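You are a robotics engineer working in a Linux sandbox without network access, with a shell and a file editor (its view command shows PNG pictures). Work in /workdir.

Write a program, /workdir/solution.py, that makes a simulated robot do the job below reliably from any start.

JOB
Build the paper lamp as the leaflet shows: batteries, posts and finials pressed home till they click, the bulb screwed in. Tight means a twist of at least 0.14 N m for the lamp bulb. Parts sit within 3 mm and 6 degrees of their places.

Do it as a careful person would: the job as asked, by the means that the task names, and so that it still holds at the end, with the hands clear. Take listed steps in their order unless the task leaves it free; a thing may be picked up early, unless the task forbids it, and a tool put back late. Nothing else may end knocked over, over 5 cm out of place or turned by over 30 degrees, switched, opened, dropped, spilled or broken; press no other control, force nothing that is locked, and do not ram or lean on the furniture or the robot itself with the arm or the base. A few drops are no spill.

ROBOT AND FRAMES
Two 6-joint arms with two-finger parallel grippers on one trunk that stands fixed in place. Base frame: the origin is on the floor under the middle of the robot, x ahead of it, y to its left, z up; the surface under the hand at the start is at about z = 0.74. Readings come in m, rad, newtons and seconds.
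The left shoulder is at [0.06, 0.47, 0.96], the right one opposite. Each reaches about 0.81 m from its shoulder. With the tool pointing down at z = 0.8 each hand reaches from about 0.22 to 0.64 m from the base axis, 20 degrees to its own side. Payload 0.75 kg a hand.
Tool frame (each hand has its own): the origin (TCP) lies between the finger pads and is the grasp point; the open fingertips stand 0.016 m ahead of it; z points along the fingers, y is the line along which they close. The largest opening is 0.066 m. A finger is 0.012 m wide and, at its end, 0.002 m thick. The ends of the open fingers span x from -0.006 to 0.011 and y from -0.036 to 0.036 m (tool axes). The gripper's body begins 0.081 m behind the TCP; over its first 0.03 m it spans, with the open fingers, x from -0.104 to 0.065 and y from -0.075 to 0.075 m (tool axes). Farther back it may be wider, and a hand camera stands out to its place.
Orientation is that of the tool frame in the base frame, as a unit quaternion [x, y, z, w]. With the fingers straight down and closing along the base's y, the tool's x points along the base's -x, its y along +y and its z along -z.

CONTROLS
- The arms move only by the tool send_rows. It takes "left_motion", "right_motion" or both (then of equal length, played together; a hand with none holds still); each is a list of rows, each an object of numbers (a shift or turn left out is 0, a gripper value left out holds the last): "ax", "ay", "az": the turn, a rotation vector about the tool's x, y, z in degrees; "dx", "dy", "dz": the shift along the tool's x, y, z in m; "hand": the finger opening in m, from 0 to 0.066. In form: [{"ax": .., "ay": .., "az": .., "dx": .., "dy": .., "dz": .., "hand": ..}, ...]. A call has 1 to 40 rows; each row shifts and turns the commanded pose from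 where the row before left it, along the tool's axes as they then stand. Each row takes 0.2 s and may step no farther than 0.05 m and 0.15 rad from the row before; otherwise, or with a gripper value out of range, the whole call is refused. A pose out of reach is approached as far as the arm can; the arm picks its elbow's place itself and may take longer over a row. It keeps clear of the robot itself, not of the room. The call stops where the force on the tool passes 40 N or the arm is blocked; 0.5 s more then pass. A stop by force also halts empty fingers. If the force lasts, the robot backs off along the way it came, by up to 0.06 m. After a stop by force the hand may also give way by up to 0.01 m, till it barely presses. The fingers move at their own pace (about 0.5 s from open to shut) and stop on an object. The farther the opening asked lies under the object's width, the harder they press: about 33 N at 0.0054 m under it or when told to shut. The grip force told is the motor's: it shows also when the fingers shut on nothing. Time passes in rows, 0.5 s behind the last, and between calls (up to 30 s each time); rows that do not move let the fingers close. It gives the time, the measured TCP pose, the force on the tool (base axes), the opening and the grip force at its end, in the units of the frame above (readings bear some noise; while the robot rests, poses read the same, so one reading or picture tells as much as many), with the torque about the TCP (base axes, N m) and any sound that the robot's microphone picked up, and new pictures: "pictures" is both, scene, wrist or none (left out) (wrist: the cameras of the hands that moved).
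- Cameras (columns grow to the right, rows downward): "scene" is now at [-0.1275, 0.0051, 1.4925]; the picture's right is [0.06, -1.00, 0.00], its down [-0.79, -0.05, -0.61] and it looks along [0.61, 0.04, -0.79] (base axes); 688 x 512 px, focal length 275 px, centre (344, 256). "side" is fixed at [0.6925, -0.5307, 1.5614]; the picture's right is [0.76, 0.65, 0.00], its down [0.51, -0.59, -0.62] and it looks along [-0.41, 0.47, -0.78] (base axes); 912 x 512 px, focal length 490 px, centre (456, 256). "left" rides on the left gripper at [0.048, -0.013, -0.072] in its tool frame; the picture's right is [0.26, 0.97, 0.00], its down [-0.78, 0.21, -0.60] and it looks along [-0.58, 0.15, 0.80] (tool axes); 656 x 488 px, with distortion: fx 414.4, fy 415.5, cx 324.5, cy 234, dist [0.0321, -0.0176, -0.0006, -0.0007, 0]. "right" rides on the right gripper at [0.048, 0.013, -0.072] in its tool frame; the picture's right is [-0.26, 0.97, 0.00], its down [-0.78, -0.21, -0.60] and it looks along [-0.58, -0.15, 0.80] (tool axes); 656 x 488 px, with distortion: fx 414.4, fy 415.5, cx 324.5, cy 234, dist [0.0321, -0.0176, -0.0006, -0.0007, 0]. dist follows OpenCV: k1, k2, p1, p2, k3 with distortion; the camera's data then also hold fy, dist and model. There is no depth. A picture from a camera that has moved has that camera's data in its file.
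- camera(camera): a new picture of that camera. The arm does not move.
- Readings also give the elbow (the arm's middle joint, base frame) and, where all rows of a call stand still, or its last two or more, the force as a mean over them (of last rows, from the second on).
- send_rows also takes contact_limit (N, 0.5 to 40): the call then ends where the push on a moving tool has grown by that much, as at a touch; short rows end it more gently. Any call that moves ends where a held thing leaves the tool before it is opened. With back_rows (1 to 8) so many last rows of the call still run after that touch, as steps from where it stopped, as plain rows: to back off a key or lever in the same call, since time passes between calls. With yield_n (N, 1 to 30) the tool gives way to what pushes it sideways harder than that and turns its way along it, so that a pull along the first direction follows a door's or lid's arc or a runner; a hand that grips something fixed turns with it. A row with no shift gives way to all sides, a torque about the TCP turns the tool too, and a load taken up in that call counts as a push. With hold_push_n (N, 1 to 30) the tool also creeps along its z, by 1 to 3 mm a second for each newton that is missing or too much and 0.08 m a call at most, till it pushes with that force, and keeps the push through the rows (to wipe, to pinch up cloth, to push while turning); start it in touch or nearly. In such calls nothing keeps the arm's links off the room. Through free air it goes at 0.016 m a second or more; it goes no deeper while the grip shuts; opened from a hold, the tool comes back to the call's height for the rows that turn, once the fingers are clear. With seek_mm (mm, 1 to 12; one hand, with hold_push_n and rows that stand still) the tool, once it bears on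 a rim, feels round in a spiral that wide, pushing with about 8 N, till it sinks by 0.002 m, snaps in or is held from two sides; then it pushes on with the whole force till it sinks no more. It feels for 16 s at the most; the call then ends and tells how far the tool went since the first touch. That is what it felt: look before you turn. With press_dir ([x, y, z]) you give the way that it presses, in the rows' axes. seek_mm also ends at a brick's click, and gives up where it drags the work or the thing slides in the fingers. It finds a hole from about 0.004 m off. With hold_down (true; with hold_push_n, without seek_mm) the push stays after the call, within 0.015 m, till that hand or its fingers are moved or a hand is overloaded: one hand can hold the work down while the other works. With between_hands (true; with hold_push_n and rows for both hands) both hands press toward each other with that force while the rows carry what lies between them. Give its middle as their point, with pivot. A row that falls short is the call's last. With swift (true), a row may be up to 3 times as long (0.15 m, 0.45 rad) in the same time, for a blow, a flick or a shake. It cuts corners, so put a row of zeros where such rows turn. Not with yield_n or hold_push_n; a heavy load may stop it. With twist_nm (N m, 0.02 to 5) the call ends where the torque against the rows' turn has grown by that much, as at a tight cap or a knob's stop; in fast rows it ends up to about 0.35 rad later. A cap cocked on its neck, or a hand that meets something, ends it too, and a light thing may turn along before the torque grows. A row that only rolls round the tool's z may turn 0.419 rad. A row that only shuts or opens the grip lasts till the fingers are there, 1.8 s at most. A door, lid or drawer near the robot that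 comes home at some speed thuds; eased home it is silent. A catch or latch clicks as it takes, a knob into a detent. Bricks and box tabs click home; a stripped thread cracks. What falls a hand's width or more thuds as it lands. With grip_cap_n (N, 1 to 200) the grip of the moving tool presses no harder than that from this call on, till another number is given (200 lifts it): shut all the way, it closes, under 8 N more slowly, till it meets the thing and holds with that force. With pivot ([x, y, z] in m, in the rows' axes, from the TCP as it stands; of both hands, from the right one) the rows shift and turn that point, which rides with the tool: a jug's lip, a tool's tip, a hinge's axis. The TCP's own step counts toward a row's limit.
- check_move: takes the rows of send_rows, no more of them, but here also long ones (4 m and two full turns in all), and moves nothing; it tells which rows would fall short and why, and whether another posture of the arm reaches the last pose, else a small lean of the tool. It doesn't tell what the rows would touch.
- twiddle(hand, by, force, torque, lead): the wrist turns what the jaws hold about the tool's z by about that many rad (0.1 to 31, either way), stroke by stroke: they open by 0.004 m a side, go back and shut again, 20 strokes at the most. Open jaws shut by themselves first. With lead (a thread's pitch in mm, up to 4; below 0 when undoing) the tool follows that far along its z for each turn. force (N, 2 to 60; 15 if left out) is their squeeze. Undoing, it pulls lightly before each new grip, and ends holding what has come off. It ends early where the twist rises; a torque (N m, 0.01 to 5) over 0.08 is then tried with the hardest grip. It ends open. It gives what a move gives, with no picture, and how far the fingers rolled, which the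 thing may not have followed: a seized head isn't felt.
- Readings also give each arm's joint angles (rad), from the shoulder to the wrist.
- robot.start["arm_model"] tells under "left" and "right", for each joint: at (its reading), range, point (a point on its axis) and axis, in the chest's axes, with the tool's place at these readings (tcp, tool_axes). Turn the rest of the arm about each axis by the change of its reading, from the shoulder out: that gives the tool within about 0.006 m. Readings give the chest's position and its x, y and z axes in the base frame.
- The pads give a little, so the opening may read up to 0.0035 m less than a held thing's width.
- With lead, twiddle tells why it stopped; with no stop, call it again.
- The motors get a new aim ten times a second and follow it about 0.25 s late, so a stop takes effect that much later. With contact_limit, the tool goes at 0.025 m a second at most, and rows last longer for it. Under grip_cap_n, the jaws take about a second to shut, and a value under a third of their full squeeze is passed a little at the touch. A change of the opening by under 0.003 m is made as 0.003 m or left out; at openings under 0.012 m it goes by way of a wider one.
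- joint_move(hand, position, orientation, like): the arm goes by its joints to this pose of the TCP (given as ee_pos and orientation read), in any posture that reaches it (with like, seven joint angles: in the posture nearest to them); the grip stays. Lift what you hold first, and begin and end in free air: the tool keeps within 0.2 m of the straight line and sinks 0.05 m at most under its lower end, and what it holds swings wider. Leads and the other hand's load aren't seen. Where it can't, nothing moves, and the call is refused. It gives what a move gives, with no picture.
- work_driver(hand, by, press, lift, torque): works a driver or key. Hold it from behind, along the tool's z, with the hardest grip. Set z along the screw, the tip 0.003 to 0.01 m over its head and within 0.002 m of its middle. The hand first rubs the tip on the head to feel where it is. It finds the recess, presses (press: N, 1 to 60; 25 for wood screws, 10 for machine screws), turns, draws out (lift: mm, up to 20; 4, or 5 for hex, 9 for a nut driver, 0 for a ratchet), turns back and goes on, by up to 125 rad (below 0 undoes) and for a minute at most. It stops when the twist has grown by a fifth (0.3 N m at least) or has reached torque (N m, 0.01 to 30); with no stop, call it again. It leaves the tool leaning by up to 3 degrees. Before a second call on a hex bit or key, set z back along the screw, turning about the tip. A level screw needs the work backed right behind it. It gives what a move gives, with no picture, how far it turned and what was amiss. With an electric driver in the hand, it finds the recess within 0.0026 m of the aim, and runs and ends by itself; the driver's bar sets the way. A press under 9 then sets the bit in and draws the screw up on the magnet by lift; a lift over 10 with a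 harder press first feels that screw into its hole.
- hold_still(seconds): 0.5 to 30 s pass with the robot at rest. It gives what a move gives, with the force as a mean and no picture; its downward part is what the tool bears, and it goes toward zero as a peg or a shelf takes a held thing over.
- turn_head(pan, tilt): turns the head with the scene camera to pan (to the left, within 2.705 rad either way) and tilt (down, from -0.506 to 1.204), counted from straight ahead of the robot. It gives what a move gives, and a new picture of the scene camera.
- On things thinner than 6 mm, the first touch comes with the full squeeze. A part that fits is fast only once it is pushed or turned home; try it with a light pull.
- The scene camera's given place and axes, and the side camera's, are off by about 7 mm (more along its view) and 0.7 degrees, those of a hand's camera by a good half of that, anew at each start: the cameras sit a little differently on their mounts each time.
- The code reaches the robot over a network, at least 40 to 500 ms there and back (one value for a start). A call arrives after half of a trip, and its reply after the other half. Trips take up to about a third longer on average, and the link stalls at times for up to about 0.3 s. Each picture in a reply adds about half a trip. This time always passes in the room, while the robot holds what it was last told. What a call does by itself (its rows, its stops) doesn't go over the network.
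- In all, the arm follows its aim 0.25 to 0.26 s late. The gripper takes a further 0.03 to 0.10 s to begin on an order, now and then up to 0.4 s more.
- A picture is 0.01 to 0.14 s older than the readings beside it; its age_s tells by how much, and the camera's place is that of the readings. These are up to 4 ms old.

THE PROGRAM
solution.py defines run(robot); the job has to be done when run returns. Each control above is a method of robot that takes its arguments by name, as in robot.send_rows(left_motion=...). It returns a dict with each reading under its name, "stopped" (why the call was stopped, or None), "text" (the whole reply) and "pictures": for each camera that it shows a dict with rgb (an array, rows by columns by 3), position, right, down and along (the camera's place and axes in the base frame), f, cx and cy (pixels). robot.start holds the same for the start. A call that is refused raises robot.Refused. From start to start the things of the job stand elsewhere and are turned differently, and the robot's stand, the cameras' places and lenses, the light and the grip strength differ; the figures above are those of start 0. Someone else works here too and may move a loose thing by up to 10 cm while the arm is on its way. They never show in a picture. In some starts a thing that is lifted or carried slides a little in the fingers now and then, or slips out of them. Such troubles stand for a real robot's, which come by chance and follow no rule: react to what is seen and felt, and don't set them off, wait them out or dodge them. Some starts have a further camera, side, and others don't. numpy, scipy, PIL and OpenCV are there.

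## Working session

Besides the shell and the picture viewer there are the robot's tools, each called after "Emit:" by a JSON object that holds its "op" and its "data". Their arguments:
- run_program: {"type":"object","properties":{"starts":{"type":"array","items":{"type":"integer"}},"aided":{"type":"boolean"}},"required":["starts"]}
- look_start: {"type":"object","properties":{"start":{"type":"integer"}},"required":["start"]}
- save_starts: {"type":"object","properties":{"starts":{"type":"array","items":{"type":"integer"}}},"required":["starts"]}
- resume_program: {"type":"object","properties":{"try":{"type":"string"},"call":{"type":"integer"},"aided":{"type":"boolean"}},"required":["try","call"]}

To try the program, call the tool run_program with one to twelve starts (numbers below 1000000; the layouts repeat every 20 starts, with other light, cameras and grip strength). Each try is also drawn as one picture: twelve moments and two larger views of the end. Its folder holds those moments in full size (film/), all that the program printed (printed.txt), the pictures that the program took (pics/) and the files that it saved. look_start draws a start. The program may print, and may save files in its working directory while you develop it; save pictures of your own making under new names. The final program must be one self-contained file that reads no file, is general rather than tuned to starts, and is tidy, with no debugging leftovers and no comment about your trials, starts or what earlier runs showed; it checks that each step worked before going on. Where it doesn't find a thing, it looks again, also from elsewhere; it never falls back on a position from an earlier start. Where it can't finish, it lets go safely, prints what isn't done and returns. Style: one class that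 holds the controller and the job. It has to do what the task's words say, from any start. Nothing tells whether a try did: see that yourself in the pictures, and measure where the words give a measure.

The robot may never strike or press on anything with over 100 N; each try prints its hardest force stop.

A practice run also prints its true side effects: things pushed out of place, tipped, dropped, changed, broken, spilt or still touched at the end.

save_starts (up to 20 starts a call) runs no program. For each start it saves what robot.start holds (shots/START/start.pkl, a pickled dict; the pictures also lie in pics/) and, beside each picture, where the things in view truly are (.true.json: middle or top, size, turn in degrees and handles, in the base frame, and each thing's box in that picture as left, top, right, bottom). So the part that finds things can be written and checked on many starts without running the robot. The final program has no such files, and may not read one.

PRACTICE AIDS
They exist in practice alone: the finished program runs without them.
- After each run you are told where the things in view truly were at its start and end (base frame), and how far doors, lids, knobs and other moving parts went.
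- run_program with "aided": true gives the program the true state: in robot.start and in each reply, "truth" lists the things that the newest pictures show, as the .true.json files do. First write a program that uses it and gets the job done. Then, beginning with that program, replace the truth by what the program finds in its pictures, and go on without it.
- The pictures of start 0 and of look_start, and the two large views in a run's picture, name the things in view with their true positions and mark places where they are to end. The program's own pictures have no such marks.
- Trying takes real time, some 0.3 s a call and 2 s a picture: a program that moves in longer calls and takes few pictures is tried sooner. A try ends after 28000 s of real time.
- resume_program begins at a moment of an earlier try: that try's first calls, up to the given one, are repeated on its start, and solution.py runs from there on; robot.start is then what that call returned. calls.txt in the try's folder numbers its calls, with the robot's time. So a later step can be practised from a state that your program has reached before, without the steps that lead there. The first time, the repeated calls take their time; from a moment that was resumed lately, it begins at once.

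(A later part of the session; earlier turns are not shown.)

```bash
cd /workdir && sed -n 385,392p src/core.py; cat src/kin.py src/ways.py src/model.py
```

```text
    def note_misfit(self, *things):
        pass

    def fit_kit(self, picture):
        """The kit's pose in the robot's frame as the head camera's picture shows it, and how well that is borne out."""
        kit = node(shift(0.5, 0, TABLE_HEIGHT))
        view = make_view(picture, node(camera_pose(picture)))
"""Builds the paper lamp with two arms.

A solid model of the kit and the grippers is fitted to the edges in the hand cameras' pictures. One Kalman
filter draws from these fits both the places of the parts and the errors of the arms' own readings.
"""
from contextlib import suppress
from functools import partial
from itertools import product
from types import SimpleNamespace as Record

import cv2
import numpy as np
from scipy.spatial.transform import Rotation

# ---------------------------------------------------------------- poses

UP = np.array([0.0, 0.0, 1.0])


def rx(angle):
    c, s = np.cos(angle), np.sin(angle)
    return np.array([[1, 0, 0], [0, c, -s], [0, s, c]])


def ry(angle):
    c, s = np.cos(angle), np.sin(angle)
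    return np.array([[c, 0, s], [0, 1, 0], [-s, 0, c]])


def rz(angle):
    c, s = np.cos(angle), np.sin(angle)
    return np.array([[c, -s, 0], [s, c, 0], [0, 0, 1]])


def skew(v):
    return np.array([[0, -v[2], v[1]], [v[2], 0, -v[0]], [-v[1], v[0], 0]])


def expm(vector):
    return cv2.Rodrigues(np.array(vector, float))[0]


def logm(R):
    return Rotation.from_matrix(R).as_rotvec()


def pose(R=np.eye(3), at=(0, 0, 0)):
    T = np.eye(4)
    T[:3, :3], T[:3, 3] = R, at
    return T


def shift(x, y, z):
    return pose(at=(x, y, z))


def inverse(T):
    return pose(T[:3, :3].T, -T[:3, :3].T @ T[:3, 3])


def apply(T, points):
    return np.asarray(points) @ T[:3, :3].T + T[:3, 3]


def nudge(step):
    return pose(expm(step[3:]), step[:3])


def offset(A, B):
    """The shift and turn that lead from pose A to pose B, in the axes of A."""
    D = inverse(A) @ B
    return np.r_[D[:3, 3], logm(D[:3, :3])]


def adjoint(D):
    """Turns a small step of the frame D into the same motion of the frame that D is given in."""
    A = np.zeros((6, 6))
    A[:3, :3] = A[3:, 3:] = D[:3, :3]
    A[:3, 3:] = skew(D[:3, 3]) @ D[:3, :3]
    return A


def variances(*sigmas):
    return np.diag(np.hstack(sigmas) ** 2)


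# ---------------------------------------------------------------- the arms

SIDE = {'left': -1.0, 'right': 1.0}
UPPER_ARM, ELBOW_OFFSET, FOREARM, HAND = np.hypot(0.3, 0.06), np.arctan2(0.06, 0.3), 0.3, 0.1997
LOWEST = np.array([-3.0, -1.7, 0.4, -2.95, 0.2, -2.99])
HIGHEST = np.array([3.0, 1.19, 2.42, 2.95, 2.14, 2.99])
OPEN = 0.066

# The masses of upper arm, forearm and hand that each joint bears.
BORNE = np.array([1.0, 0.9, 0.9]) * (np.arange(6)[:, None] < [2, 3, 6])
# Each joint's stiffness (N m/rad). Its sag and its friction (rad), without load and for each N m of it.
STIFFNESS = np.array([100.0, 170.0, 220.0, 50.0, 115.0, 13.0])
SAG = np.array([[0, 4.5, 0, 0, 1.5, 0], [0, 2.6, 1.5, 9, 8, 0]]) / 1000
FRICTION = np.array([[2.6, 8.5, 6.5, 2.8, 3.5, 1.5], [0, 1.55, 0, 0, 0, 0]]) / 1000
WORTH_TURNING_BACK = np.array([0.6, 1, 1.5, 2, 2, 3]) / 1000


def chain(side, q):
    """The tool's pose, and a point and the axis of each joint, seen from the shoulder."""
    waist = rz(side * q[0])
    upper = waist @ ry(q[1])
    fore = upper @ ry(q[2])
    roll = fore @ rz(side * q[3])
    tool = roll @ ry(q[4]) @ rz(side * q[5])
    elbow = upper @ [0.06, 0, 0.3]
    wrist = elbow + FOREARM * fore[:, 2]
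    points = np.array([np.zeros(3), np.zeros(3), elbow, wrist, wrist, wrist])
    axes = np.array([side * UP, waist[:, 1], waist[:, 1], side * fore[:, 2], roll[:, 1], side * tool[:, 2]])
    return pose(tool, wrist + HAND * tool[:, 2]), points, axes


def forward(side, q):
    return chain(side, q)[0]


def jacobian(side, q):
    T, points, axes = chain(side, q)
    return np.vstack([np.cross(axes, T[:3, 3] - points).T, axes.T])


def backward(side, T):
    """The joint angles for a pose of the tool, elbow up; a stretched arm if the pose is too far."""
    wrist = T[:3, 3] - HAND * T[:3, 2]
    azimuth, radius = np.arctan2(wrist[1], wrist[0]), np.hypot(wrist[0], wrist[1])
    bend = np.arccos(np.clip((wrist @ wrist - UPPER_ARM ** 2 - FOREARM ** 2) / (2 * UPPER_ARM * FOREARM), -1, 1))
    slope = np.arctan2(radius, wrist[2]) - np.arctan2(FOREARM * np.sin(bend), UPPER_ARM + FOREARM * np.cos(bend))
    M = (rz(azimuth) @ ry(slope + bend)).T @ T[:3, :3]
    return np.array([side * azimuth, slope - ELBOW_OFFSET, bend + ELBOW_OFFSET, side * np.arctan2(M[1, 2], M[0, 2]),
                     np.arccos(np.clip(M[2, 2], -1, 1)), side * np.arctan2(M[2, 1], -M[2, 0])])


def weight_torques(side, q):
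    """What the arm weighs on each of its joints."""
    T, points, axes = chain(side, q)
    middles = np.array([(points[1] + points[2]) / 2, (points[2] + points[3]) / 2, points[3] + 0.08 * T[:3, 2]])
    moments = BORNE @ middles - BORNE.sum(1)[:, None] * points
    return 9.81 * (axes[:, 1] * moments[:, 0] - axes[:, 0] * moments[:, 1])


def lags(side, q):
    """How far the aim has to lie from each joint to turn it backward, and forward, against weight and friction."""
    weight = weight_torques(side, q)
    return np.outer((-1, 1), FRICTION[0] + FRICTION[1] * np.abs(weight)) - SAG[0] - SAG[1] * weight


def slack(q):
    """How far the joints are from the ends of their useful range."""
    return min((q - LOWEST).min(), (HIGHEST - q).min())


def tool_axes(heading, lean):
    """Fingers that close level and lean from straight down toward the heading, with the camera below them."""
    return rz(heading) @ ry(np.pi - lean)


def upright(T):
    """The pose, tipped by the least turn that sets its z axis straight up."""
    axis = np.cross(T[:3, 2], UP)
    size = max(np.linalg.norm(axis), 1e-9)
    return pose(expm(axis / size * np.arctan2(size, T[2, 2])) @ T[:3, :3], T[:3, 3])


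def rows_between(side, a, b):
    """Rows for the robot that carry its aim from one set of joint angles to another."""
    for count in range(1, 100):
        poses = [forward(side, q) for q in np.linspace(a, b, count + 1)]
        steps = np.array([offset(A, B) for A, B in zip(poses, poses[1:])])
        if np.linalg.norm(steps[:, :3], axis=1).max() < 0.0495 and np.linalg.norm(steps[:, 3:], axis=1).max() < 0.148:
            break
    return [as_row(step) for step in steps]


def as_row(step):
    return dict(zip(('dx', 'dy', 'dz', 'ax', 'ay', 'az'), map(float, np.r_[step[:3], np.degrees(step[3:])])))


# ---------------------------------------------------------------- how the parts are handled

PAD = np.array([0.003, 0.0, 0.011])
BACK = 0.04
TENTHS = np.arange(24) / 10


def grips(spots, leans, headings=(0.0,), rolls=(0.0,)):
    """Poses of the tool on a part, each with its merit. A spot is (x, y, z, how deep in the jaws, merit)."""
    return [(merit - min(2 * abs(roll), 1.2), pose(R, (x, y, z) - R @ [PAD[0], 0, depth])) for x, y, z, depth, merit in spots
            for heading in headings for lean in leans for roll in rolls
            for R in (tool_axes(heading, lean) @ rz(roll), tool_axes(heading, lean) @ rz(roll + np.pi))]


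def handling(kind, turns, seats, entry, **traits):
    """Tells how a part is gripped and put in.

    It looks the same in so many turns about its axis. It is free of its holder at lift above its rest. It enters
    the lamp at entry above its seat, is clear of it from hover and can't fall out below secure. Pressed with push, it clicks. It may be let go
    at one of slides above its seat where the hand has no room lower down. It may be laid down in the first lays of
    its rests; with none it goes from hand to hand."""
    vars(kind).update(
        dict(twist=0.012, squeeze=200, push=0, lift=0.03, hover=entry, secure=entry - 0.003, span=0.0, lays=1, askew=0.15, slides=(0,)),
        **traits, entry=entry, ways=np.array([pose(rz(2 * np.pi * k / turns)) for k in range(turns)]),
        seats=[seat if np.ndim(seat) == 2 else shift(*seat) for seat in seats])


handling(BATTERY, 24, [(x, y, 0.01) for x, y in WELLS], 0.02, width=0.0136, opening=0.024, push=14, askew=0.3,
         grips=grips([(0, 0, 0.04, 0.0115, 0)], TENTHS[5:12])
         + grips([(0, 0, z, 0.0115, 0) for z in (0.009, 0.025, 0.041)], TENTHS[12::2])
         + grips([(0, 0, z, 0.0135, -1) for z in (0.005, 0.045)], TENTHS[9:23:2])
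         + grips([(0, 0, 0.025, 0.0115, -1.5)], [np.pi / 2], rolls=[np.pi / 2]))
handling(BULB, 24, [(0, 0, 0.0306)], 0.0145, width=0.04, opening=0.052, squeeze=20, askew=0.55, twist=0.04,
         grips=grips([(0, 0, 0.049, 0.009, 0)], TENTHS[5:12])
         + grips([(0, 0, 0.049, 0.009, 0)], TENTHS[2::3], rolls=(-0.6, -0.3, 0, 0.3, 0.6)))
handling(POST, 4, [(x, y, 0.014) for x, y in CORNERS[[1, 0, 3, 2]] * PITCH], 0.016, width=0.02, opening=0.034, push=12, lift=0.035,
         grips=grips([(0, 0, z, 0.007, -15 * (z - 0.05)) for z in (0.05, 0.07, 0.09, 0.11, 0.13)], TENTHS[8:17]), lays=0)
handling(PANEL, 2, [pose(rz(turn)) @ shift(0, PITCH, BASE_TOP) for turn in (-np.pi / 2, 0, np.pi, np.pi / 2)], 0.135,
         width=0.005, opening=0.02, hover=0.159, secure=0.06, lift=0.035, span=0.054, lays=0, slides=(0, 0.011, 0.022),
         grips=grips([(x, 0, 0.127, 0.011, -25 * abs(x)) for x in (0, 0.015, 0.034, -0.015, -0.028, -0.04)], TENTHS[2:14]))
handling(FRAME, 4, [(0, 0, 0.1652)], 0.024, width=0.0306, opening=0.046, span=0.06, lays=0,
         grips=grips([(0, y, 0.006, depth, merit) for y in (-0.0607, 0.0607) for depth, merit in ((0.007, 0), (0.012, -1))], TENTHS[5:11]))
handling(FINIAL, 24, [(x, y, 0.1772) for x, y in CORNERS * PITCH], 0.012, width=0.0176, opening=0.03, push=12, lays=2,
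         grips=grips([(0, 0, 0.0115, 0.01, 0)], np.r_[TENTHS[2:11], TENTHS[11::2]]))
handling(ROOF, 4, [(0, 0, 0.1694)], 0.008, width=0.0175, opening=0.034, span=0.044,
         grips=grips([(0, 0, 0.0325, 0.0115, 0)], TENTHS[3:11], ALL_WAYS[:6]))
# The base is gripped across the flats of its ten-sided socket.
handling(BASE, 10, [], 0.0, width=0.026, opening=0.04, grips=grips([(0, 0, 0.039, 0.011, 0)], TENTHS[4:12], [np.pi / 10]))
FAR_PANEL_GRIPS = grips([(0.034, 0, 0.127, 0.011, 0), (0, 0, 0.143, 0.011, -0.08)], [1.0]) + grips([(0, 0, 0.149, 0.011, -0.16)], [1.2])
BASE_SHIFTS = [(x, y) for x in (0, -0.014, -0.028, -0.039) for y in (-0.012, 0, 0.012)]
BULB_TURNING_GRIPS, SWING_STEP, THREAD_LEAD = BULB.grips[:14], 0.14, 0.003
BATTERY_BY_ITS_ENDS = Record(width=0.05, opening=0.062, squeeze=20)


def jaws_for(kind, grip):
    """What tells the width of the part, the opening for it and the squeeze in this grip."""
    return BATTERY_BY_ITS_ENDS if kind is BATTERY and abs(grip[2, 1]) > 0.9 else kind


# The kit's frame has its origin under the middle of the base, on top of the mat; x points away from the robot.
def box(x, y, z, sx, sy, sz, rounding=0.0):
    """A rounded box for keeping clear of: its middle, its inner half sizes and its rounding."""
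    return [x, y, z, sx / 2 - rounding, sy / 2 - rounding, sz / 2 - rounding, rounding]


def model(name, solids, boxes, play=(0.001, 0.001, 0.001, 0.01, 0.01, 0.01), **traits):
    """A kind of thing: its looks, its boxes and its traits.

    A part has so much play in its holder. Lying about, it shows so much area of its colour within the radius of
    its heart, and has one of its rests: an attitude, the heart's height, and turns about the vertical."""
    return Record(**vars(shape(solids)), name=name, boxes=np.array(boxes), play=play, **traits)


CORNERS = np.array([(1, 1), (1, -1), (-1, 1), (-1, -1)])
FLUSH = 0.0001
POST_STANDS = [(-0.155, 0.15 + 0.065 * k) for k in range(4)]
PANEL_STANDS = [(-0.16, -0.15 - 0.06 * k) for k in range(4)]
RINGS = [(-0.155, 0.07, 0.013, 0.0075, 0.012), (-0.155, 0.015, 0.013, 0.0075, 0.012), (-0.155, -0.06, 0.015, 0.0072, 0.014)]
RAILS = [(0.0, 0.178), (0.0, 0.262)]
TABLE_TOP, BASE_TOP, SOCKET_TOP, PITCH = -0.008, 0.03, 0.045, 0.06
WELLS = [(0.038, 0.018), (0.038, -0.018)]
LYING, ALL_WAYS = ry(np.pi / 2), np.arange(24) * np.pi / 12
LEAFLET = pose(ry(0.45), (0.125, 0, 0))
PLATFORM = box(-0.132, 0, 0.616, 0.6, 1.4, 0.4, 0.02)

GROUND = model('ground', [
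    block(0.2, 0, 0.93, 1.1, -0.03, TABLE_TOP, 'table', traced=False),
    block(-0.07, 0, 0.34, 0.82, -0.014, 0, 'mat', spacing=0.004137),
], [box(0.2, 0, -0.1 + TABLE_TOP, 1.1, 1.6, 0.2), box(-0.07, 0, -0.05, 0.34, 0.82, 0.1), box(0, 0.6, 0.04, 0.5, 0.3, 0.1)])

HOLDERS = model('holders', [
    *(block(x, y, 0.032, 0.032, -0.002, 0.018, 'pine') for x, y in POST_STANDS),
    *(block(x, y, 0.12, 0.016, -0.002, 0.02, 'pine') for x, y in PANEL_STANDS),
    *(block(x, y, 0.16, 0.01, -0.002, 0.012, 'pine') for x, y in RAILS),
    *(lathe(x, y, [(outer, -0.002), (outer, top)], 'pine') for x, y, outer, _, top in RINGS),
    *(lathe(x, y, [(inner, 0), (inner, top + FLUSH)], 'hole') for x, y, _, inner, top in RINGS),
], [*(box(x, y, 0.009, 0.032, 0.032, 0.018) for x, y in POST_STANDS),
    *(box(x, y, 0.01, 0.12, 0.016, 0.02) for x, y in PANEL_STANDS),
    *(box(x, y, 0.006, 0.16, 0.01, 0.012) for x, y in RAILS),
    *(box(x, y, 0, a * outer, b * outer, 2 * top, 0.003) for x, y, outer, _, top in RINGS for a, b in ((2, 1.2), (1.2, 2)))])

BASE = model('base', [
    block(0, 0, 0.152, 0.152, 0, BASE_TOP, 'wood'),
    block(0, 0, 0.162, 0.162, 0, 0.009, 'wood'),
    *(block(x, y, 0.0126, 0.0126, 0.02, BASE_TOP + FLUSH, 'hole') for x, y in CORNERS * PITCH),
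    *(lathe(x, y, [(0.0074, 0.02), (0.0074, BASE_TOP + FLUSH)], 'hole') for x, y in WELLS),
    lathe(0, 0, [(0.013, 0.02), (0.013, SOCKET_TOP)], 'white'),
    lathe(0, 0, [(0.0071, 0.02), (0.0071, SOCKET_TOP + FLUSH)], 'steel'),
    block(0.0223, 0, 0.0095, 0.05, 0.02, BASE_TOP + FLUSH, 'label'),
], [box(0, 0, 0.015, 0.152, 0.152, 0.03), box(0, 0, 0.0045, 0.162, 0.162, 0.009), box(0, 0, 0.03, 0.026, 0.026, 0.03, 0.004)],
    play=[0.001, 0.001, 0.0001, 0.0005, 0.0005, 0.005], heart=(0, 0, 0.03))


def rail(a, b):
    """One of the four rails that form a post's grooves, which flare at the top."""
    return loft([rectangle(a * inner, a * 0.01, b * inner, b * 0.01, z)
                 for inner, z in ((0.0028, 0.017), (0.0028, 0.14), (0.005, 0.151))], 'wood')


POST = model('post', [
    loft([rectangle(-half, half, -half, half, z) for half, z in ((0.0045, 0.0005), (0.006, 0.0025), (0.006, 0.018))], 'wood'),
    *(rail(a, b) for a, b in CORNERS),
    block(0, 0, 0.01, 0.01, 0.017, 0.151, 'wood'),
    *(block(0, 0, *sides, 0.018, 0.14, 'hole', traced=False) for sides in ((0.0194, 0.0056), (0.0056, 0.0194))),
    lathe(0, 0, [(0.0039, 0.15), (0.0039, 0.1715), (0.002, 0.175)], 'wood', sides=16),
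], [box(0, 0, 0.009, 0.012, 0.012, 0.018), box(0, 0, 0.084, 0.02, 0.02, 0.134), box(0, 0, 0.16, 0.008, 0.008, 0.03, 0.004)],
    play=[0.0003, 0.0003, 0.0003, 0.01, 0.01, 0.01], colour='wood', heart=(0, 0, 0.084), area=0.0035, radius=0.092,
    rests=[(LYING, 0.01, ALL_WAYS)])

PANEL = model('panel', [
    *(block(a * 0.0495, 0, 0.009, 0.005, 0, 0.134, 'wood') for a in (-1, 1)),
    *(block(0, 0, 0.104, 0.005, z, z + 0.0065, 'wood') for z in (0, 0.1275)),
    block(0, 0, 0.1, 0.002, 0.004, 0.13, 'paper', traced=False),
], [box(0, 0, 0.067, 0.108, 0.005, 0.134)],
    play=[0.001, 0.0005, 0.0003, 0.02, 0.001, 0.004], heart=(0, 0, 0.067), radius=0.055, rests=[(np.eye(3), 0.067, [0])])

BARS = [(0.0607, 0, 0.0306, 0.152), (-0.0607, 0, 0.0306, 0.152), (0, 0.0607, 0.152, 0.0306), (0, -0.0607, 0.152, 0.0306)]
FRAME = model('frame', [
    *(block(*bar, 0, 0.012, 'wood') for bar in BARS),
    *(lathe(x, y, [(0.0047, 0.006), (0.0047, 0.012 + FLUSH)], 'hole', sides=16) for x, y in CORNERS * PITCH),
], [box(x, y, 0.006, sx, sy, 0.012) for x, y, sx, sy in BARS],
    play=[0.002, 0.002, 0.0002, 0.001, 0.001, 0.01], colour='wood', heart=(0, 0, 0.006), area=0.016, radius=0.108,
    rests=[(np.eye(3), 0.006, ALL_WAYS / 4), (np.eye(3), 0.018, ALL_WAYS / 4)])

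BATTERY = model('battery', [
    lathe(0, 0, [(0.0068, 0), (0.0068, 0.0357)], 'green'),
    lathe(0, 0, [(0.0068, 0.0357), (0.0068, 0.0488)], 'copper'),
], [box(0, 0, 0.025, 0.014, 0.014, 0.05, 0.005)],
    colour='green', heart=(0, 0, 0.0185), area=0.0005, radius=0.032,
    rests=[(LYING, 0.007, ALL_WAYS), (np.eye(3), 0.0185, [0])])

BULB = model('bulb', [
    lathe(0, 0, [(0.0062, 0.001), (0.0062, 0.0136)], 'steel'),
    lathe(0, 0, [(0.0075, 0.0136), (0.0188, 0.0397), (0.0202, 0.046), (0.0196, 0.0578), (0.0139, 0.0658), (0.004, 0.07)], 'white'),
], [box(0, 0, 0.05, 0.04, 0.04, 0.04, 0.02), box(0, 0, 0.032, 0.03, 0.03, 0.03, 0.015), box(0, 0, 0.012, 0.014, 0.014, 0.024, 0.005)],
    colour='white', heart=(0, 0, 0.045), area=0.0015, radius=0.045,
    rests=[(ry(1.274), 0.0185, ALL_WAYS), (LYING, 0.02, ALL_WAYS), (np.eye(3), 0.046, [0])])

FINIAL = model('finial', [
    lathe(0, 0, [(0.0088, 0), (0.0088, 0.018), (0.006, 0.0212)], 'brass'),
    lathe(0, 0, [(0.0042, -FLUSH), (0.0042, 0.01)], 'hole', traced=False),
], [box(0, 0, 0.0105, 0.018, 0.018, 0.021, 0.006)],
    colour='brass', heart=(0, 0, 0.0103), area=0.00035, radius=0.014,
    rests=[(np.eye(3), 0.0103, [0]), (LYING, 0.009, ALL_WAYS), (rx(np.pi), 0.0109, [0])])

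ROOF = model('roof', [
    block(0, 0, 0.088, 0.088, 0, 0.008, 'wood', traced=False),
    loft([rectangle(-half, half, -half, half, z) for half, z in ((0.049, 0.0078), (0.049, 0.0102), (0.016, 0.023))], 'wood'),
    lathe(0, 0, [(0.0079, 0.022), (0.0079, 0.041)], 'brass'),
    lathe(0, 0, [(0.0079, 0.04), (0.0099, 0.0418), (0.0099, 0.0424), (0.008, 0.044)], 'brass'),
], [box(0, 0, 0.006, 0.098, 0.098, 0.012), box(0, 0, 0.009, 0.075, 0.075, 0.018), box(0, 0, 0.012, 0.048, 0.048, 0.024),
    box(0, 0, 0.034, 0.018, 0.018, 0.02, 0.006)],
    colour='wood', heart=(0, 0, 0.012), area=0.008, radius=0.07,
    rests=[(np.eye(3), 0.012, ALL_WAYS / 4)])

STOCK = [(FRAME, 1), (ROOF, 1), (POST, 4), (BULB, 1), (BATTERY, 2), (FINIAL, 4)]
STEPS = [BATTERY, BULB, POST, PANEL, FRAME, FINIAL, ROOF]
LAYOUT = [(BASE, pose()), (FRAME, shift(0, 0.22, 0.012)), *((POST, shift(x, y, 0.001)) for x, y in POST_STANDS),
          *((PANEL, pose(rx(-0.04), (x, y - 0.0005, 0))) for x, y in PANEL_STANDS)]


def finger(side):
    """A finger in the tool's frame, when the hand is shut."""
    def section(x0, x1, y0, y1, z):
        return rectangle(x0, x1, side * y0, side * y1, z)
    tip, middle = (-0.0015, 0.0086, 0.0, 0.002, 0.0159), (-0.016, 0.0167, 0.004, 0.0198, -0.025)
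    root = [(-0.017, 0.0177, 0.0035, 0.0208, -0.0249), (-0.029, 0.034, 0.003, 0.021, -0.06), (-0.029, 0.034, 0.003, 0.021, -0.08)]
    return model('finger', [loft([section(*tip), section(*middle)], 'finger', spacing=0.00113),
                            loft([section(*ring) for ring in root], 'finger', traced=False)],
                 [box(0.0025, side * 0.003, 0.01, 0.014, 0.006, 0.012), box(0.002, side * 0.007, -0.003, 0.023, 0.011, 0.014),
                  box(0.0005, side * 0.011, -0.018, 0.032, 0.016, 0.016), box(0.001, side * 0.013, -0.054, 0.056, 0.02, 0.056, 0.004)])


FINGERS = [finger(-1), finger(1)]
GRIPPER_BOXES = [box(0.002, 0, -0.097, 0.064, 0.15, 0.034), box(-0.083, 0, -0.115, 0.046, 0.046, 0.046, 0.008),
                 box(-0.045, 0, -0.125, 0.05, 0.036, 0.03), box(0, 0, -0.165, 0.07, 0.07, 0.14, 0.025),
                 box(0.048, 0, -0.081, 0.036, 0.052, 0.03, 0.008)]
GRIPPER = model('gripper', [block(x, y, 2 * (a + r), 2 * (b + r), z - c - r, z + c + r, 'finger', traced=False)
                            for x, y, z, a, b, c, r in GRIPPER_BOXES], GRIPPER_BOXES)


# ---------------------------------------------------------------- keeping clear

def shell(boxes, spacing, margin=0.0):
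    """Spheres (x, y, z, radius) that cover the skin of rounded boxes."""
    spheres = []
    for *middle, a, b, c, rounding in boxes:
        halves = np.array([a, b, c])
        counts = np.where(halves < 0.25 * spacing, 1, np.ceil(2 * halves / spacing) + 1).astype(int)
        grid = np.stack(np.meshgrid(*(np.linspace(-1, 1, n) * (n > 1) for n in counts)), -1).reshape(-1, 3)
        grid = grid[((np.abs(grid) == 1) | (counts == 1)).any(1)]
        spheres.append(np.c_[middle + grid * halves, np.full(len(grid), rounding + (halves * (counts == 1)).max() + margin)])
    return np.vstack(spheres)


def finger_skin():
    """Points on the finger that lies toward the tool's y, when the hand is shut."""
    sections = np.array([(-0.075, -0.024, 0.028, 0.003, 0.022), (-0.05, -0.028, 0.032, 0.003, 0.022),
                         (-0.025, -0.016, 0.0175, 0.004, 0.02), (0.016, -0.002, 0.009, 0.0, 0.0025)])
    points = []
    for z in (0.016, 0.011, 0.006, 0.0, -0.007, -0.015, -0.025, -0.037, -0.05, -0.065):
        x0, x1, y0, y1 = (np.interp(z, sections[:, 0], column) for column in sections[:, 1:].T)
        points += [(x, y, z, 0.0) for x in np.linspace(x0, x1, 3 if z > -0.02 else 5) for y in (y0, y1)]
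    return np.array(points)


FINGER_SKIN, GRIPPER_SKIN = finger_skin(), shell(GRIPPER_BOXES, 0.019, margin=0.004)


def fingers_skin(width):
    one = FINGER_SKIN + [0, width / 2, 0, 0]
    return np.vstack([one, one * [1, -1, 1, 1]])


def hand_boxes(T, width):
    return [(T, GRIPPER.boxes)] + [(T @ shift(0, side * width / 2, 0), one.boxes) for side, one in zip((-1, 1), FINGERS)]


def moved(T, spheres):
    return np.c_[apply(T, spheres[:, :3]), spheres[:, 3]]


def obstacles(placements):
    """Gathers pairs of a pose and its boxes for quick measuring."""
    axes = np.concatenate([np.tile(T[:3, :3], (len(boxes), 1, 1)) for T, boxes in placements])
    middle = np.vstack([apply(T, np.asarray(boxes)[:, :3]) for T, boxes in placements])
    sizes = np.vstack([np.asarray(boxes)[:, 3:] for _, boxes in placements])
    extent = np.einsum('mij,mj->mi', np.abs(axes), sizes[:, :3]) + sizes[:, 3:]
    return Record(axes=axes, origin=np.einsum('mi,mij->mj', middle, axes), half=sizes[:, :3], rounding=sizes[:, 3],
                  low=middle - extent, high=middle + extent)


def gap(spheres, things, enough=0.05):
    """The least distance between the spheres and the obstacles, up to what is enough."""
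    centres, radii = spheres[:, :3], spheres[:, 3:]
    near = ((things.low < (centres + radii).max(0) + enough) & (things.high > (centres - radii).min(0) - enough)).all(1)
    if not near.any():
        return enough
    out = np.abs(centres @ things.axes[near] - things.origin[near, None]) - things.half[near, None]
    x, y, z = out.transpose(2, 0, 1)
    outside = np.sqrt(np.maximum(x, 0) ** 2 + np.maximum(y, 0) ** 2 + np.maximum(z, 0) ** 2)
    distance = outside + np.minimum(np.maximum(np.maximum(x, y), z), 0) - things.rounding[near, None] - radii.T
    return min(distance.min(), enough)
```

```bash
cd /workdir && cat src/vision.py; cat src/dev.py src/full.py src/draw.py; cat tools/dryall.sh; cat tools/ed.py
```

```text
# ---------------------------------------------------------------- solid models and their edges in pictures

# Each material's colour beside the mat's (log red/blue, log green excess, log brightness), and how far it strays.
MATERIALS = {
    'any': ((0.43, 0.01, -0.2), (0.4, 0.1, 0.6)),
    'mat': ((0.0, 0.0, 0.0), (0.06, 0.02, 0.3)),
    'table': ((0.25, 0.06, 0.23), (0.08, 0.05, 0.28)),
    'wood': ((0.74, -0.07, -0.66), (0.26, 0.03, 0.35)),
    'pine': ((0.77, 0.05, -0.55), (0.17, 0.03, 0.38)),
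    'hole': ((0.95, -0.08, -1.75), (0.35, 0.07, 0.6)),
    'white': ((0.34, 0.02, 0.3), (0.08, 0.018, 0.3)),
    'paper': ((0.52, 0.04, -0.15), (0.12, 0.03, 0.45)),
    'brass': ((1.15, 0.28, -0.55), (0.45, 0.12, 0.45)),
    'label': ((0.93, 0.2, -0.08), (0.17, 0.06, 0.22)),
    'green': ((-0.03, 0.52, -0.5), (0.13, 0.15, 0.3)),
    'copper': ((1.0, 0.1, -0.5), (0.38, 0.08, 0.45)),
    'steel': ((0.3, 0.01, -0.45), (0.12, 0.03, 0.5)),
    'finger': ((0.29, 0.0, -1.2), (0.12, 0.03, 0.38)),
}
MATERIAL = {name: i for i, name in enumerate(MATERIALS)}
COLOUR, SPREAD = (np.array(part) for part in zip(*MATERIALS.values()))


def loft(rings, material, traced=True, spacing=0.00213):
    """A convex solid through a stack of like polygons, with sample points along its edges."""
    rings = np.asarray(rings, float)
    k, n = rings.shape[:2]
    ahead = np.roll(rings, -1, 1)
    normals = np.cross(ahead[1:] - rings[:-1], rings[1:] - ahead[:-1]).reshape(-1, 3)
    anchors = ((rings[:-1] + rings[1:] + ahead[:-1] + ahead[1:]) / 4).reshape(-1, 3)
    caps = [np.cross(rings[j] - rings[j].mean(0), ahead[j] - rings[j].mean(0)).sum(0) for j in (0, -1)]
    normals, anchors = np.vstack([normals, caps]), np.vstack([anchors, rings[[0, -1]].mean(1)])
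    normals *= np.sign(((anchors - rings.mean((0, 1))) * normals).sum(1))[:, None]
    normals /= np.linalg.norm(normals, axis=1)[:, None]
    planes = np.c_[normals, -(normals * anchors).sum(1)]
    sides = np.arange((k - 1) * n).reshape(k - 1, n)
    stack = np.vstack([np.full(n, sides.size), sides, np.full(n, sides.size + 1)])
    first = np.r_[np.roll(sides, 1, 1).ravel(), stack[:-1].ravel()]
    second = np.r_[sides.ravel(), stack[1:].ravel()]
    start = np.vstack([rings[:-1].reshape(-1, 3), rings.reshape(-1, 3)])
    span = np.vstack([rings[1:].reshape(-1, 3), ahead.reshape(-1, 3)]) - start
    length = np.linalg.norm(span, axis=1)
    count = np.ceil(length / spacing).astype(int) * traced
    edge = np.repeat(np.arange(len(count)), count)
    part = (np.arange(len(edge)) - (np.cumsum(count) - count)[edge] + 0.5) / count[edge]
    return Record(planes=planes, corners=rings.reshape(-1, 3), material=MATERIAL[material],
                  points=start[edge] + part[:, None] * span[edge], steps=span[edge] / count[edge, None],
                  faces=np.stack([planes[first[edge]], planes[second[edge]]], 1))


def rectangle(x0, x1, y0, y1, z):
    return [(x0, y0, z), (x1, y0, z), (x1, y1, z), (x0, y1, z)]


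def block(x, y, sx, sy, z0, z1, material, **options):
    return loft([rectangle(x - sx / 2, x + sx / 2, y - sy / 2, y + sy / 2, z) for z in (z0, z1)], material, **options)


def lathe(x, y, profile, material, sides=24, **options):
    """A convex solid of revolution from (radius, height) pairs."""
    turn = np.arange(sides) * 2 * np.pi / sides
    grow = 2 / (1 + np.cos(np.pi / sides))
    return loft([np.c_[x + grow * r * np.cos(turn), y + grow * r * np.sin(turn), np.full(sides, z)]
                 for r, z in profile], material, **options)


def shape(solids):
    faces = np.concatenate([s.faces for s in solids])
    return Record(solids=solids, points=np.concatenate([s.points for s in solids]), faces=faces,
                  steps=np.concatenate([s.steps for s in solids]),
                  crease=(faces[:, 0, :3] * faces[:, 1, :3]).sum(1) < 0.8)


def node(T=None, parent=None, model=None):
    """A frame that rides on another, and the rigid thing that it carries."""
    return Record(T=np.eye(4) if T is None else T, parent=parent, model=model, slot=None)


def placed(frame):
    return frame.T if frame.parent is None else placed(frame.parent) @ frame.T


def among(thing, things):
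    return any(thing is other for other in things)


def rides_on(frame, carrier):
    return frame is not None and (frame is carrier or rides_on(frame.parent, carrier))


def make_view(picture, camera):
    """A picture freed of distortion, with the frame of its camera."""
    rgb = picture['rgb'].astype(np.float32)
    K = np.array([[picture['f'], 0, picture['cx']], [0, picture.get('fy', picture['f']), picture['cy']], [0, 0, 1]])
    K[:2, 2] -= 0.5
    if 'dist' in picture:
        maps = cv2.initUndistortRectifyMap(K, np.asarray(picture['dist'], float), None, K, rgb.shape[1::-1], cv2.CV_32FC1)
        rgb = cv2.remap(rgb, *maps, cv2.INTER_CUBIC, borderMode=cv2.BORDER_REPLICATE).clip(0, 255)
    r, g, b = np.log(cv2.GaussianBlur(rgb, (0, 0), 0.9) + 6).transpose(2, 0, 1)
    return Record(rgb=rgb, tone=np.dstack([r - b, g - (r + b) / 2, (r + g + b) / 3]), camera=camera,
                  f=K.diagonal()[:2].copy(), centre=K[:2, 2], size=np.array(rgb.shape[1::-1]))


def pixels(view, points):
    """Pixel places of points that are given in the camera's frame."""
    return points[..., :2] / np.maximum(points[..., 2:], 1e-4) * view.f + view.centre


def cast(view, bodies, uv):
    """Depth, material, face normal and body number of what the model shows at these pixels."""
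    rays = np.c_[(uv - view.centre) / view.f, np.ones(len(uv))]
    depth, material = np.full(len(uv), 9.0), np.zeros(len(uv), int)
    normal, owner = np.zeros((len(uv), 3)), np.full(len(uv), -1)
    to_camera = inverse(placed(view.camera))
    u, v = uv[:, 0].copy(), uv[:, 1].copy()
    for number, body in enumerate(bodies):
        T = to_camera @ placed(body)
        for solid in body.model.solids:
            corners = apply(T, solid.corners)
            if corners[:, 2].max() < 0.005:
                continue
            if corners[:, 2].min() < 0.005:
                near = np.arange(len(uv))
            else:
                outline = pixels(view, corners)
                low, high = outline.min(0), outline.max(0)
                if (high < 0).any() or (low > view.size).any():
                    continue
                near = np.flatnonzero((u >= low[0]) & (u <= high[0]) & (v >= low[1]) & (v <= high[1]))
            if not len(near):
                continue
            n = solid.planes[:, :3] @ T[:3, :3].T
            slope = rays[near] @ n.T
            reach = (n @ T[:3, 3] - solid.planes[:, 3]) / np.where(np.abs(slope) < 1e-12, 1e-12, slope)
            entries = np.where(slope < 0, reach, -9.0)
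            face = entries.argmax(1)
            entry = entries[np.arange(len(near)), face]
            hit = (entry < np.where(slope < 0, 9.0, reach).min(1)) & (entry > 0) & (entry < depth[near])
            near = near[hit]
            depth[near], material[near], normal[near], owner[near] = entry[hit], solid.material, n[face[hit]], number
    return depth, material, normal, owner


def edges(view, bodies, traced):
    """The edges of the traced bodies that the view should show, with the material on either side."""
    to_camera = inverse(placed(view.camera))
    found = [[np.zeros((0, *size), kind) for size, kind in (((), int), ((3,), float), ((3,), float), ((2,), float), ((2,), float))]]
    for number, body in enumerate(bodies):
        if not among(body, traced):
            continue
        T, model = to_camera @ placed(body), body.model
        front = model.faces @ np.r_[inverse(T)[:3, 3], 1] > 0
        index = np.flatnonzero((front[:, 0] != front[:, 1]) | (front[:, 0] & model.crease))
        points = apply(T, model.points[index])
        uv = pixels(view, points)
        along = pixels(view, points + model.steps[index] @ T[:3, :3].T) - uv
        keep = (points[:, 2] > 0.02) & (uv > 5).all(1) & (uv < view.size - 6).all(1) & (np.hypot(*along.T) > 0.25)
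        found.append([a[keep] for a in (np.full(len(index), number), model.points[index], points, uv, along)])
    body, local, points, uv, along = (np.concatenate(part) for part in zip(*found))
    length = np.hypot(*along.T)
    normal = np.c_[-along[:, 1], along[:, 0]] / length[:, None]
    shifts = (0, 1.5, -1.5, 3.5, -3.5)
    depth, material, face, owner = (a.reshape(len(shifts), len(uv), *a.shape[1:]) for a in
                                    cast(view, bodies, np.vstack([uv + s * normal for s in shifts])))
    z = points[:, 2]
    bend = (face[1] * face[2]).sum(1) < 0.75
    differs = material[1] != material[2]
    hidden = (owner[1:] != body) & (depth[1:] < z - 0.012)
    keep = (depth[0] > z - 0.0008) & ~hidden.any(0) & (differs | bend | (np.abs(depth[1] - depth[2]) > 0.008))
    keep &= (owner[1] == body) | (owner[2] == body)
    wide = (material[3] == material[1]) & (material[4] == material[2])
    weight = np.minimum(length / 4, 1.0) * np.where(differs, 1.0, 0.4) * np.where(wide, 1.0, 0.5)
    gap = COLOUR[material[1]] - COLOUR[material[2]]
    probe = gap / (SPREAD[material[1]] ** 2 + SPREAD[material[2]] ** 2)
    probe /= np.maximum((probe * gap).sum(1), 1e-9)[:, None]
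    blind = (material[1:3] == MATERIAL['any']).any(0)
    return Record(view=view, bodies=bodies, body=body[keep], local=local[keep], normal=normal[keep],
                  weight=weight[keep], probe=probe[keep], differs=differs[keep], blind=blind[keep])


def project(seen, free):
    """Where the edge points fall in the picture, and how they move with each free frame."""
    view = seen.view
    world = np.zeros((len(seen.body), 3))
    for number in np.unique(seen.body):
        world[seen.body == number] = apply(placed(seen.bodies[number]), seen.local[seen.body == number])
    C = placed(view.camera)
    points = apply(inverse(C), world)
    z = np.maximum(points[:, 2], 1e-3)
    lens = (C[:3, :2].T[None] - (points[:, :2] / z[:, None])[:, :, None] * C[:3, 2]) * (view.f / z[:, None])[:, :, None]
    J = np.zeros((len(z), 2, 6 * len(free)))
    for k, frame in enumerate(free):
        sign = np.array([rides_on(b, frame) for b in seen.bodies], float)[seen.body] - rides_on(view.camera, frame)
        F = placed(frame)
        J[:, :, 6 * k:6 * k + 3] = lens @ F[:3, :3]
        J[:, :, 6 * k + 3:6 * k + 6] = np.cross((world - F[:3, 3])[:, None], lens) @ F[:3, :3]
        J[:, :, 6 * k:6 * k + 6] *= sign[:, None, None]
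    return pixels(view, points), J


def sample(image, uv):
    """The image at any array of pixel places."""
    flat = uv.reshape(-1, 2).astype(np.float32)
    rows = np.pad(flat, ((0, -len(flat) % 1024), (0, 0))).reshape(-1, 1024, 2)
    if not len(flat):
        return np.zeros(uv.shape[:-1] + image.shape[2:], np.float32)
    values = cv2.remap(image, rows, None, cv2.INTER_LINEAR, borderMode=cv2.BORDER_REPLICATE)
    return values.reshape(-1, *image.shape[2:])[:len(flat)].reshape(uv.shape[:-1] + image.shape[2:])


def contrast(tone, uv, seen, pick, reach):
    """How much of the expected change of colour is there across the picked edges at these places, up to 1."""
    change = sample(tone, uv + reach * seen.normal[pick]) - sample(tone, uv - reach * seen.normal[pick])
    expected = (change * seen.probe[pick]).sum(-1)
    return np.clip(np.where(seen.blind[pick], 0.7 * np.abs(expected).clip(0, 0.8), expected), -0.3, 0.8) / 0.8


def match(seen, uv, reach):
    """For each edge point the offsets along its normal of the three best edges nearby, and their merit."""
    t = np.arange(-reach - 2.5, reach + 2.6, 0.5)
    line = uv[:, None] + t[None, :, None] * seen.normal[:, None]
    side = np.c_[seen.normal[:, 1], -seen.normal[:, 0]][:, None] * 1.2
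    rgb = sum(sample(seen.view.rgb, line + k * side) for k in (-1, 0, 1)) / 3
    tone = sample(seen.view.tone, line)
    slope = np.linalg.norm(rgb[:, 3:] + rgb[:, 2:-1] - rgb[:, 1:-2] - rgb[:, :-3], axis=2)
    slope = (slope[:, 1:] + slope[:, :-1])[:, 2:-2] / 4
    level = rgb[:, 4:-4].mean(2)
    agree = ((tone[:, 8:] - tone[:, :-8]) * seen.probe[:, None]).sum(2)
    merit = np.clip((slope - 2.5) / (0.1 * level + 5), 0, 1)
    merit *= np.where(seen.differs[:, None], np.clip((agree - 0.08) / 0.35, 0.6 * seen.blind[:, None], 1), 0.8)
    before, here, after = slope[:, :-2], slope[:, 1:-1], slope[:, 2:]
    merit = merit[:, 1:-1] * ((here > before) & (here >= after))
    merit *= np.sqrt(np.minimum(here / (0.6 * (here * (merit > 0)).max(1, keepdims=True) + 1e-6), 1))
    place = t[5:-5] + 0.25 * (before - after) / np.minimum(before - 2 * here + after, -1e-6)
    best = np.argsort(-merit, 1)[:, :3]
    return np.take_along_axis(np.where(merit > 0, place, 0), best, 1), np.take_along_axis(merit, best, 1)


def search(sights, free, covariance, rng):
    """Moves the free frames to the best match of colour edges within their uncertainty."""
    parts = []
    for seen in sights:
        pick = np.flatnonzero(seen.differs)
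        uv, J = project(seen, free)
        pick = pick[np.abs(J[pick]).sum((1, 2)) > 0]
        if len(pick):
            pick = rng.choice(pick, min(len(pick), 350), replace=False, p=seen.weight[pick] / seen.weight[pick].sum())
            parts.append((seen, pick, uv[pick], J[pick]))
    if not parts:
        return
    root = np.linalg.cholesky(covariance)
    moves = np.concatenate([J @ root for *_, J in parts])
    strength, axes = np.linalg.eigh(np.einsum('nia,nib->ab', moves, moves) / len(moves))
    size = np.sqrt(np.maximum(strength, 1e-9))
    best, width = np.zeros((1, len(size))), np.ones(len(size)) * 1.3
    for blur in (9.0, 5.0, 3.0, 2.0, 1.5):
        if blur > 2 and size.max() < 0.8 * blur:
            continue
        trials = np.vstack([best, best[rng.integers(len(best), size=500)] + rng.normal(size=(500, len(size))) * width])
        score = -0.003 * (trials ** 2).sum(1)
        for seen, pick, uv, J in parts:
            tone = cv2.GaussianBlur(seen.view.tone, (0, 0), blur / 2)
            places = uv + (trials @ (J @ root @ axes).reshape(-1, len(size)).T).reshape(len(trials), -1, 2)
            score += contrast(tone, places, seen, pick, blur).sum(1) / len(moves)
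        best, width = trials[np.argsort(-score)[:6]], np.minimum(0.6 * blur / size, 0.5)
    step = root @ axes @ best[0]
    for k, frame in enumerate(free):
        frame.T = frame.T @ nudge(step[6 * k:6 * k + 6])


def fit(scenes, free, start, covariance, reaches=(6, 4, 2.5)):
    """Fits the free frames to the pictures. Each scene is (view, bodies in it, bodies whose edges count)."""
    prior = np.linalg.inv(covariance)
    for turn, reach in enumerate(reaches):
        if turn != 1:
            sights = [edges(*scene) for scene in scenes]
        rows, places, merits, weights = [], [], [], []
        for seen in sights:
            uv, J = project(seen, free)
            place, merit = match(seen, uv, reach)
            rows.append(np.einsum('ni,nia->na', seen.normal, J))
            places.append(place), merits.append(merit), weights.append(seen.weight)
        A, place, merit, weight = (np.concatenate(part) for part in (rows, places, merits, weights))
        drift = np.concatenate([offset(T, frame.T) for T, frame in zip(start, free)])
        step, every = np.zeros(len(drift)), np.arange(len(A))
        for scale in np.geomspace(reach * 0.6, max(reach * 0.25, 0.7), 8):
            error = place - (A @ step)[:, None]
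            trust = merit / (1 + (error / scale) ** 2) ** 2
            choice = trust.argmax(1)
            w = weight * trust[every, choice] * 0.25
            information = (A.T * w) @ A + prior
            step = np.linalg.solve(information, (A.T * w) @ place[every, choice] - prior @ drift)
        for k, frame in enumerate(free):
            frame.T = frame.T @ nudge(step[6 * k:6 * k + 6])
    miss = place[every, choice] - A @ step
    good = merit[every, choice] * (np.abs(miss) < 1.3)
    for seen, part in zip(sights, np.split(np.c_[miss, good], np.cumsum([len(s.body) for s in sights])[:-1])):
        seen.miss, seen.good = part.T
    return Record(sights=sights, covariance=np.linalg.inv(information))


def support(result, bodies=None):
    """The share of these bodies' colour edges that the pictures bear out, and the amount of such edges."""
    total = found = 0.0
    for seen in result.sights:
        chosen = np.array([bodies is None or among(body, bodies) for body in seen.bodies])[seen.body]
        weight = seen.weight * chosen * seen.differs
        total, found = total + weight.sum(), found + weight @ seen.good
    return found / max(total, 1e-9), total


def unlikeness(view, uv):
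    """How badly the colour at these pixels suits each material."""
    strays = (sample(view.tone, uv)[..., None, :] - view.balance - COLOUR) / SPREAD
    return (strays ** 2).sum(-1) / 2 + np.log(SPREAD).sum(1)


def surround(view, bodies, spot, radius):
    """The pixels round a spot, with what the model shows there so far."""
    middle = apply(inverse(placed(view.camera)), spot)
    steps = np.linspace(-1, 1, 56) * radius / middle[2] * view.f[0] * np.linalg.norm(middle) / middle[2]
    uv = pixels(view, middle) + np.stack(np.meshgrid(steps, steps), -1).reshape(-1, 2)
    depth, material, _, _ = cast(view, bodies, uv)
    depth[(uv < 0).any(1) | (uv > view.size - 1).any(1)] = 0
    cost = unlikeness(view, uv)
    cost = np.minimum(cost - cost.min(1, keepdims=True), 4) / 4
    return Record(view=view, uv=uv, depth=depth, cost=cost, plain=cost[np.arange(len(uv)), material])


def explains(patch, body):
    """How many pixels of a patch a further body explains, less those against it; how many show it; how many could."""
    depth, material, _, owner = cast(patch.view, [body], patch.uv)
    shown = np.flatnonzero(depth < patch.depth)
    return (patch.plain[shown] - patch.cost[shown, material[shown]]).sum(), len(shown), (owner == 0).sum()


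def climb(merit, x, steps):
    """The best place near x by a search along the axes with shrinking steps."""
    best = merit(x)
    for scale in (1, 1, 1, 0.5, 0.5, 0.25):
        for step in np.diag(steps * scale)[steps > 0]:
            best, x = max([(best, x)] + [(merit(y), y) for y in (x + step, x - step)], key=lambda pair: pair[0])
    return x
import sys, time, pickle, os, traceback
cv2.setNumThreads(1)
np.set_printoptions(precision=4,suppress=True,linewidth=220)
def fmt(x):
    if isinstance(x,(float,np.floating)): return f'{x:.4g}'
    if isinstance(x,np.ndarray): return np.array2string(x,precision=4,separator=' ')
    return str(x)
LIMIT=2700
class Spy:
    def __init__(s,r): s.r=r; s.n=0; s.b=None
    def __getattr__(s,k):
        f=getattr(s.r,k)
        if k in('start','Refused') or not callable(f): return f
        def g(**a):
            s.n+=1; s.last=r=f(**a)
            if s.b is not None:
                s.b.clock=r.get('clock',s.b.clock)
                extra=[l for l in r.get('text','').split('\n') if l.strip() and not l.startswith(('left_','right_','chest','head','clock','left joints','right joints'))]
                if k in('camera','joint_move','turn_head'): extra=[l for l in extra if 'heard' in l or 'stop' in l]
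                extra=[l for l in extra if 'stops so far' not in l]
                if extra: s.b.note('REPLY',k,'|'.join(extra)[:260])
            return r
        return g
class Dev(LampBuilder):
    def __init__(self,robot):
        self.out=open('dev.txt','w',buffering=1); self.log=[]; self.clock=0; self.calls=0; self.shot=0; self.t0=time.time(); self.overlays=True; self.pending=None
        super().__init__(Spy(robot)); self.robot.b=self
    def note(self,*a): print(f'[{self.robot.n} {self.clock:.0f}]',*map(fmt,a),file=self.out)
    def note_misfit(self,kind,D):
        s=(self.robot.n,kind.name,D[:3,3].round(5).tolist())
        if np.hypot(*D[:2,3])<0.02 and s!=vars(self).get('last_misfit'): self.note('misfit',kind.name,(D[:3,3]*1e3).round(1),(logm(D[:3,:3])*1e3).round(0))
        self.last_misfit=s
    def note_play(self,arm,path,free): self.pending=dict(path=np.array(path),free=free,learnt=arm.learnt.copy())
    def send(self,arm,rows,**o):
        q0=arm.joints.copy(); aim=arm.aim.copy(); pend,self.pending=self.pending,None
        r=super().send(arm,rows,**o); self.reply=r
        self.log.append(dict(h=arm.name,n=self.robot.n,q0=q0,aim0=aim,rows=rows,q=arm.joints.copy(),o=o,T=arm.tool.T.copy(),play=pend,r={k:v for k,v in r.items() if k!='pictures'}))
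        return r
    def measure_mount(self,arm):
        r=super().measure_mount(arm); self.note('mount',arm.name,support(r)[0],(offset(arm.mount,arm.camera.T)*1e3).round(1)); return r
    def snap(self,arm):
        v=super().snap(arm); v.call=self.robot.n; return v
    def register(self,views,focus=()):
        T0=[v.arm.tool.T.copy() for v in views]; F0=[p.T.copy() for p in focus]
        r=super().register(views,focus); self.shot+=1
        self.note('see',self.shot,*[f'{v.arm.name[0]} {(offset(T,v.arm.tool.T)*1e3).round(1).tolist()}' for v,T in zip(views,T0)],'%.2f/%d'%support(r),*[f'{p.model.name} {"%.2f/%d"%support(r,[p])} {(offset(T,p.T)*1e3).round(1).tolist()}' for p,T in zip(focus,F0)])
        if self.overlays:
            for seen in r.sights: cv2.imwrite(f'see{self.shot:03d}_{seen.view.arm.name}.jpg',draw(seen,1.5),[1,85])
        self.log.append(dict(shot=self.shot,views=[dict(call=v.call,h=v.arm.name,C=placed(v.camera),bodies=[(b.model.name,placed(b)) for b in self.bodies()]) for i,v in enumerate(views)]))
        return r
    def save(self):
        import resource
        self.note('cpu',time.process_time(),'real',time.time()-self.t0,'MB',resource.getrusage(0).ru_maxrss//1024)
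        pickle.dump(self.log,open('log.pkl','wb'))
    def checkpoint(self,name):
        self.calls=self.robot.n
        d={k:v for k,v in vars(self).items() if k not in('robot','out','log')}
        models={id(m):k for k,m in globals().items() if isinstance(m,Record) and hasattr(m,'boxes')}; models.update({id(m):f'FINGERS[{i}]' for i,m in enumerate(FINGERS)})
        class P(pickle.Pickler):
            def persistent_id(s,o): return models.get(id(o))
        with open(f'state_{name}.pkl','wb') as f: P(f).dump(d)
        self.note('CHECKPOINT',name,'call',self.calls)
    def advance(self,kind,seat):
        if self.clock>LIMIT: raise TimeoutError('dev limit')
        self.checkpoint(str(self.robot.n)); return super().advance(kind,seat)
    @classmethod
    def restore(cls,robot,path):
        class U(pickle.Unpickler):
            def persistent_load(s,k): return eval(k)
        self=cls.__new__(cls); vars(self).update(U(open(path,'rb')).load())
        for arm in self.arms: vars(arm).setdefault('drift',np.inf)
        self.robot=Spy(robot); self.robot.n=self.calls; self.robot.b=self; self.out=open('dev.txt','w',buffering=1); self.log=[]; self.t0=time.time()
        return self
def guarded(b,f):
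    try: f(b)
    except Exception: b.note(traceback.format_exc()); print(traceback.format_exc()[-300:])
    b.save()
def run(robot): guarded(Dev(robot),Dev.build)
def draw(seen,scale=1,rot=True,gamma=0.7):
    im=(255*(seen.view.rgb[...,::-1]/255.)**gamma).astype('u1').copy()
    im=cv2.resize(im,None,fx=scale,fy=scale,interpolation=cv2.INTER_CUBIC if scale>1 else cv2.INTER_AREA)
    uv,_=project(seen,[]); good=getattr(seen,'good',np.zeros(len(uv)))
    for (u,v),g,d in zip((uv+0.5)*scale-0.5,good,seen.differs):
        c=((0,255,0) if d else (255,255,0)) if g>0.3 else ((0,0,255) if d else (255,0,255))
        iu,iv=int(round(u)),int(round(v))
        if 0<=iu<im.shape[1]-1 and 0<=iv<im.shape[0]-1: im[iv:iv+1+(scale>1.2),iu:iu+1+(scale>1.2)]=c
    return im[::-1,::-1].copy() if rot else im
def sheet(ims,cols,name='/workdir/v/a.png',labels=None):
    H=max(i.shape[0] for i in ims);W=max(i.shape[1] for i in ims)
    ims=[cv2.copyMakeBorder(i,0,H-i.shape[0],0,W-i.shape[1],0) for i in ims]
    for im,l in zip(ims,labels or []): cv2.putText(im,str(l),(5,18),0,0.55,(0,255,255),2)
    while len(ims)%cols: ims.append(np.zeros_like(ims[0]))
    cv2.imwrite(name,np.vstack([np.hstack(ims[i:i+cols]) for i in range(0,len(ims),cols)]))
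#!/bin/bash
# dryall.sh "starts"
cd /workdir
echo $1 | tr ' ' '\n' | xargs -P2 -I{} sh -c "python3 tools/dry.py {} 1 >/dev/null 2>&1"
for k in $1; do f=/tmp/dry/start$k/dev.txt; echo "$k: $(grep -c DONE $f) done $(grep -c TAKE $f) takes $(grep -c 'STEP lay' $f) lay $(grep -c 'STEP pass' $f) pass $(grep -c 'no observer' $f) noobs $(grep -c ROOM $f) room | $(grep -E '^[A-Za-z]*Error' $f) $(grep SETBACK $f | cut -d' ' -f4- | uniq -c | tr -s ' \n' ' ') | $(grep pics $f) $(tail -1 $f | cut -d' ' -f3-4)"; done
def sub(f,a,b,n=1):
    f='/workdir/'+(f if '/' in f else 'src/'+f); s=open(f).read(); assert s.count(a)>=1,(f,a); assert n==0 or s.count(a)==n,(f,a,s.count(a)); open(f,'w').write(s.replace(a,b))
def between(f,a,b,new):
    f='/workdir/src/'+f; s=open(f).read(); i=s.index(a); j=s.index(b,i); open(f,'w').write(s[:i]+new+s[j:])
```

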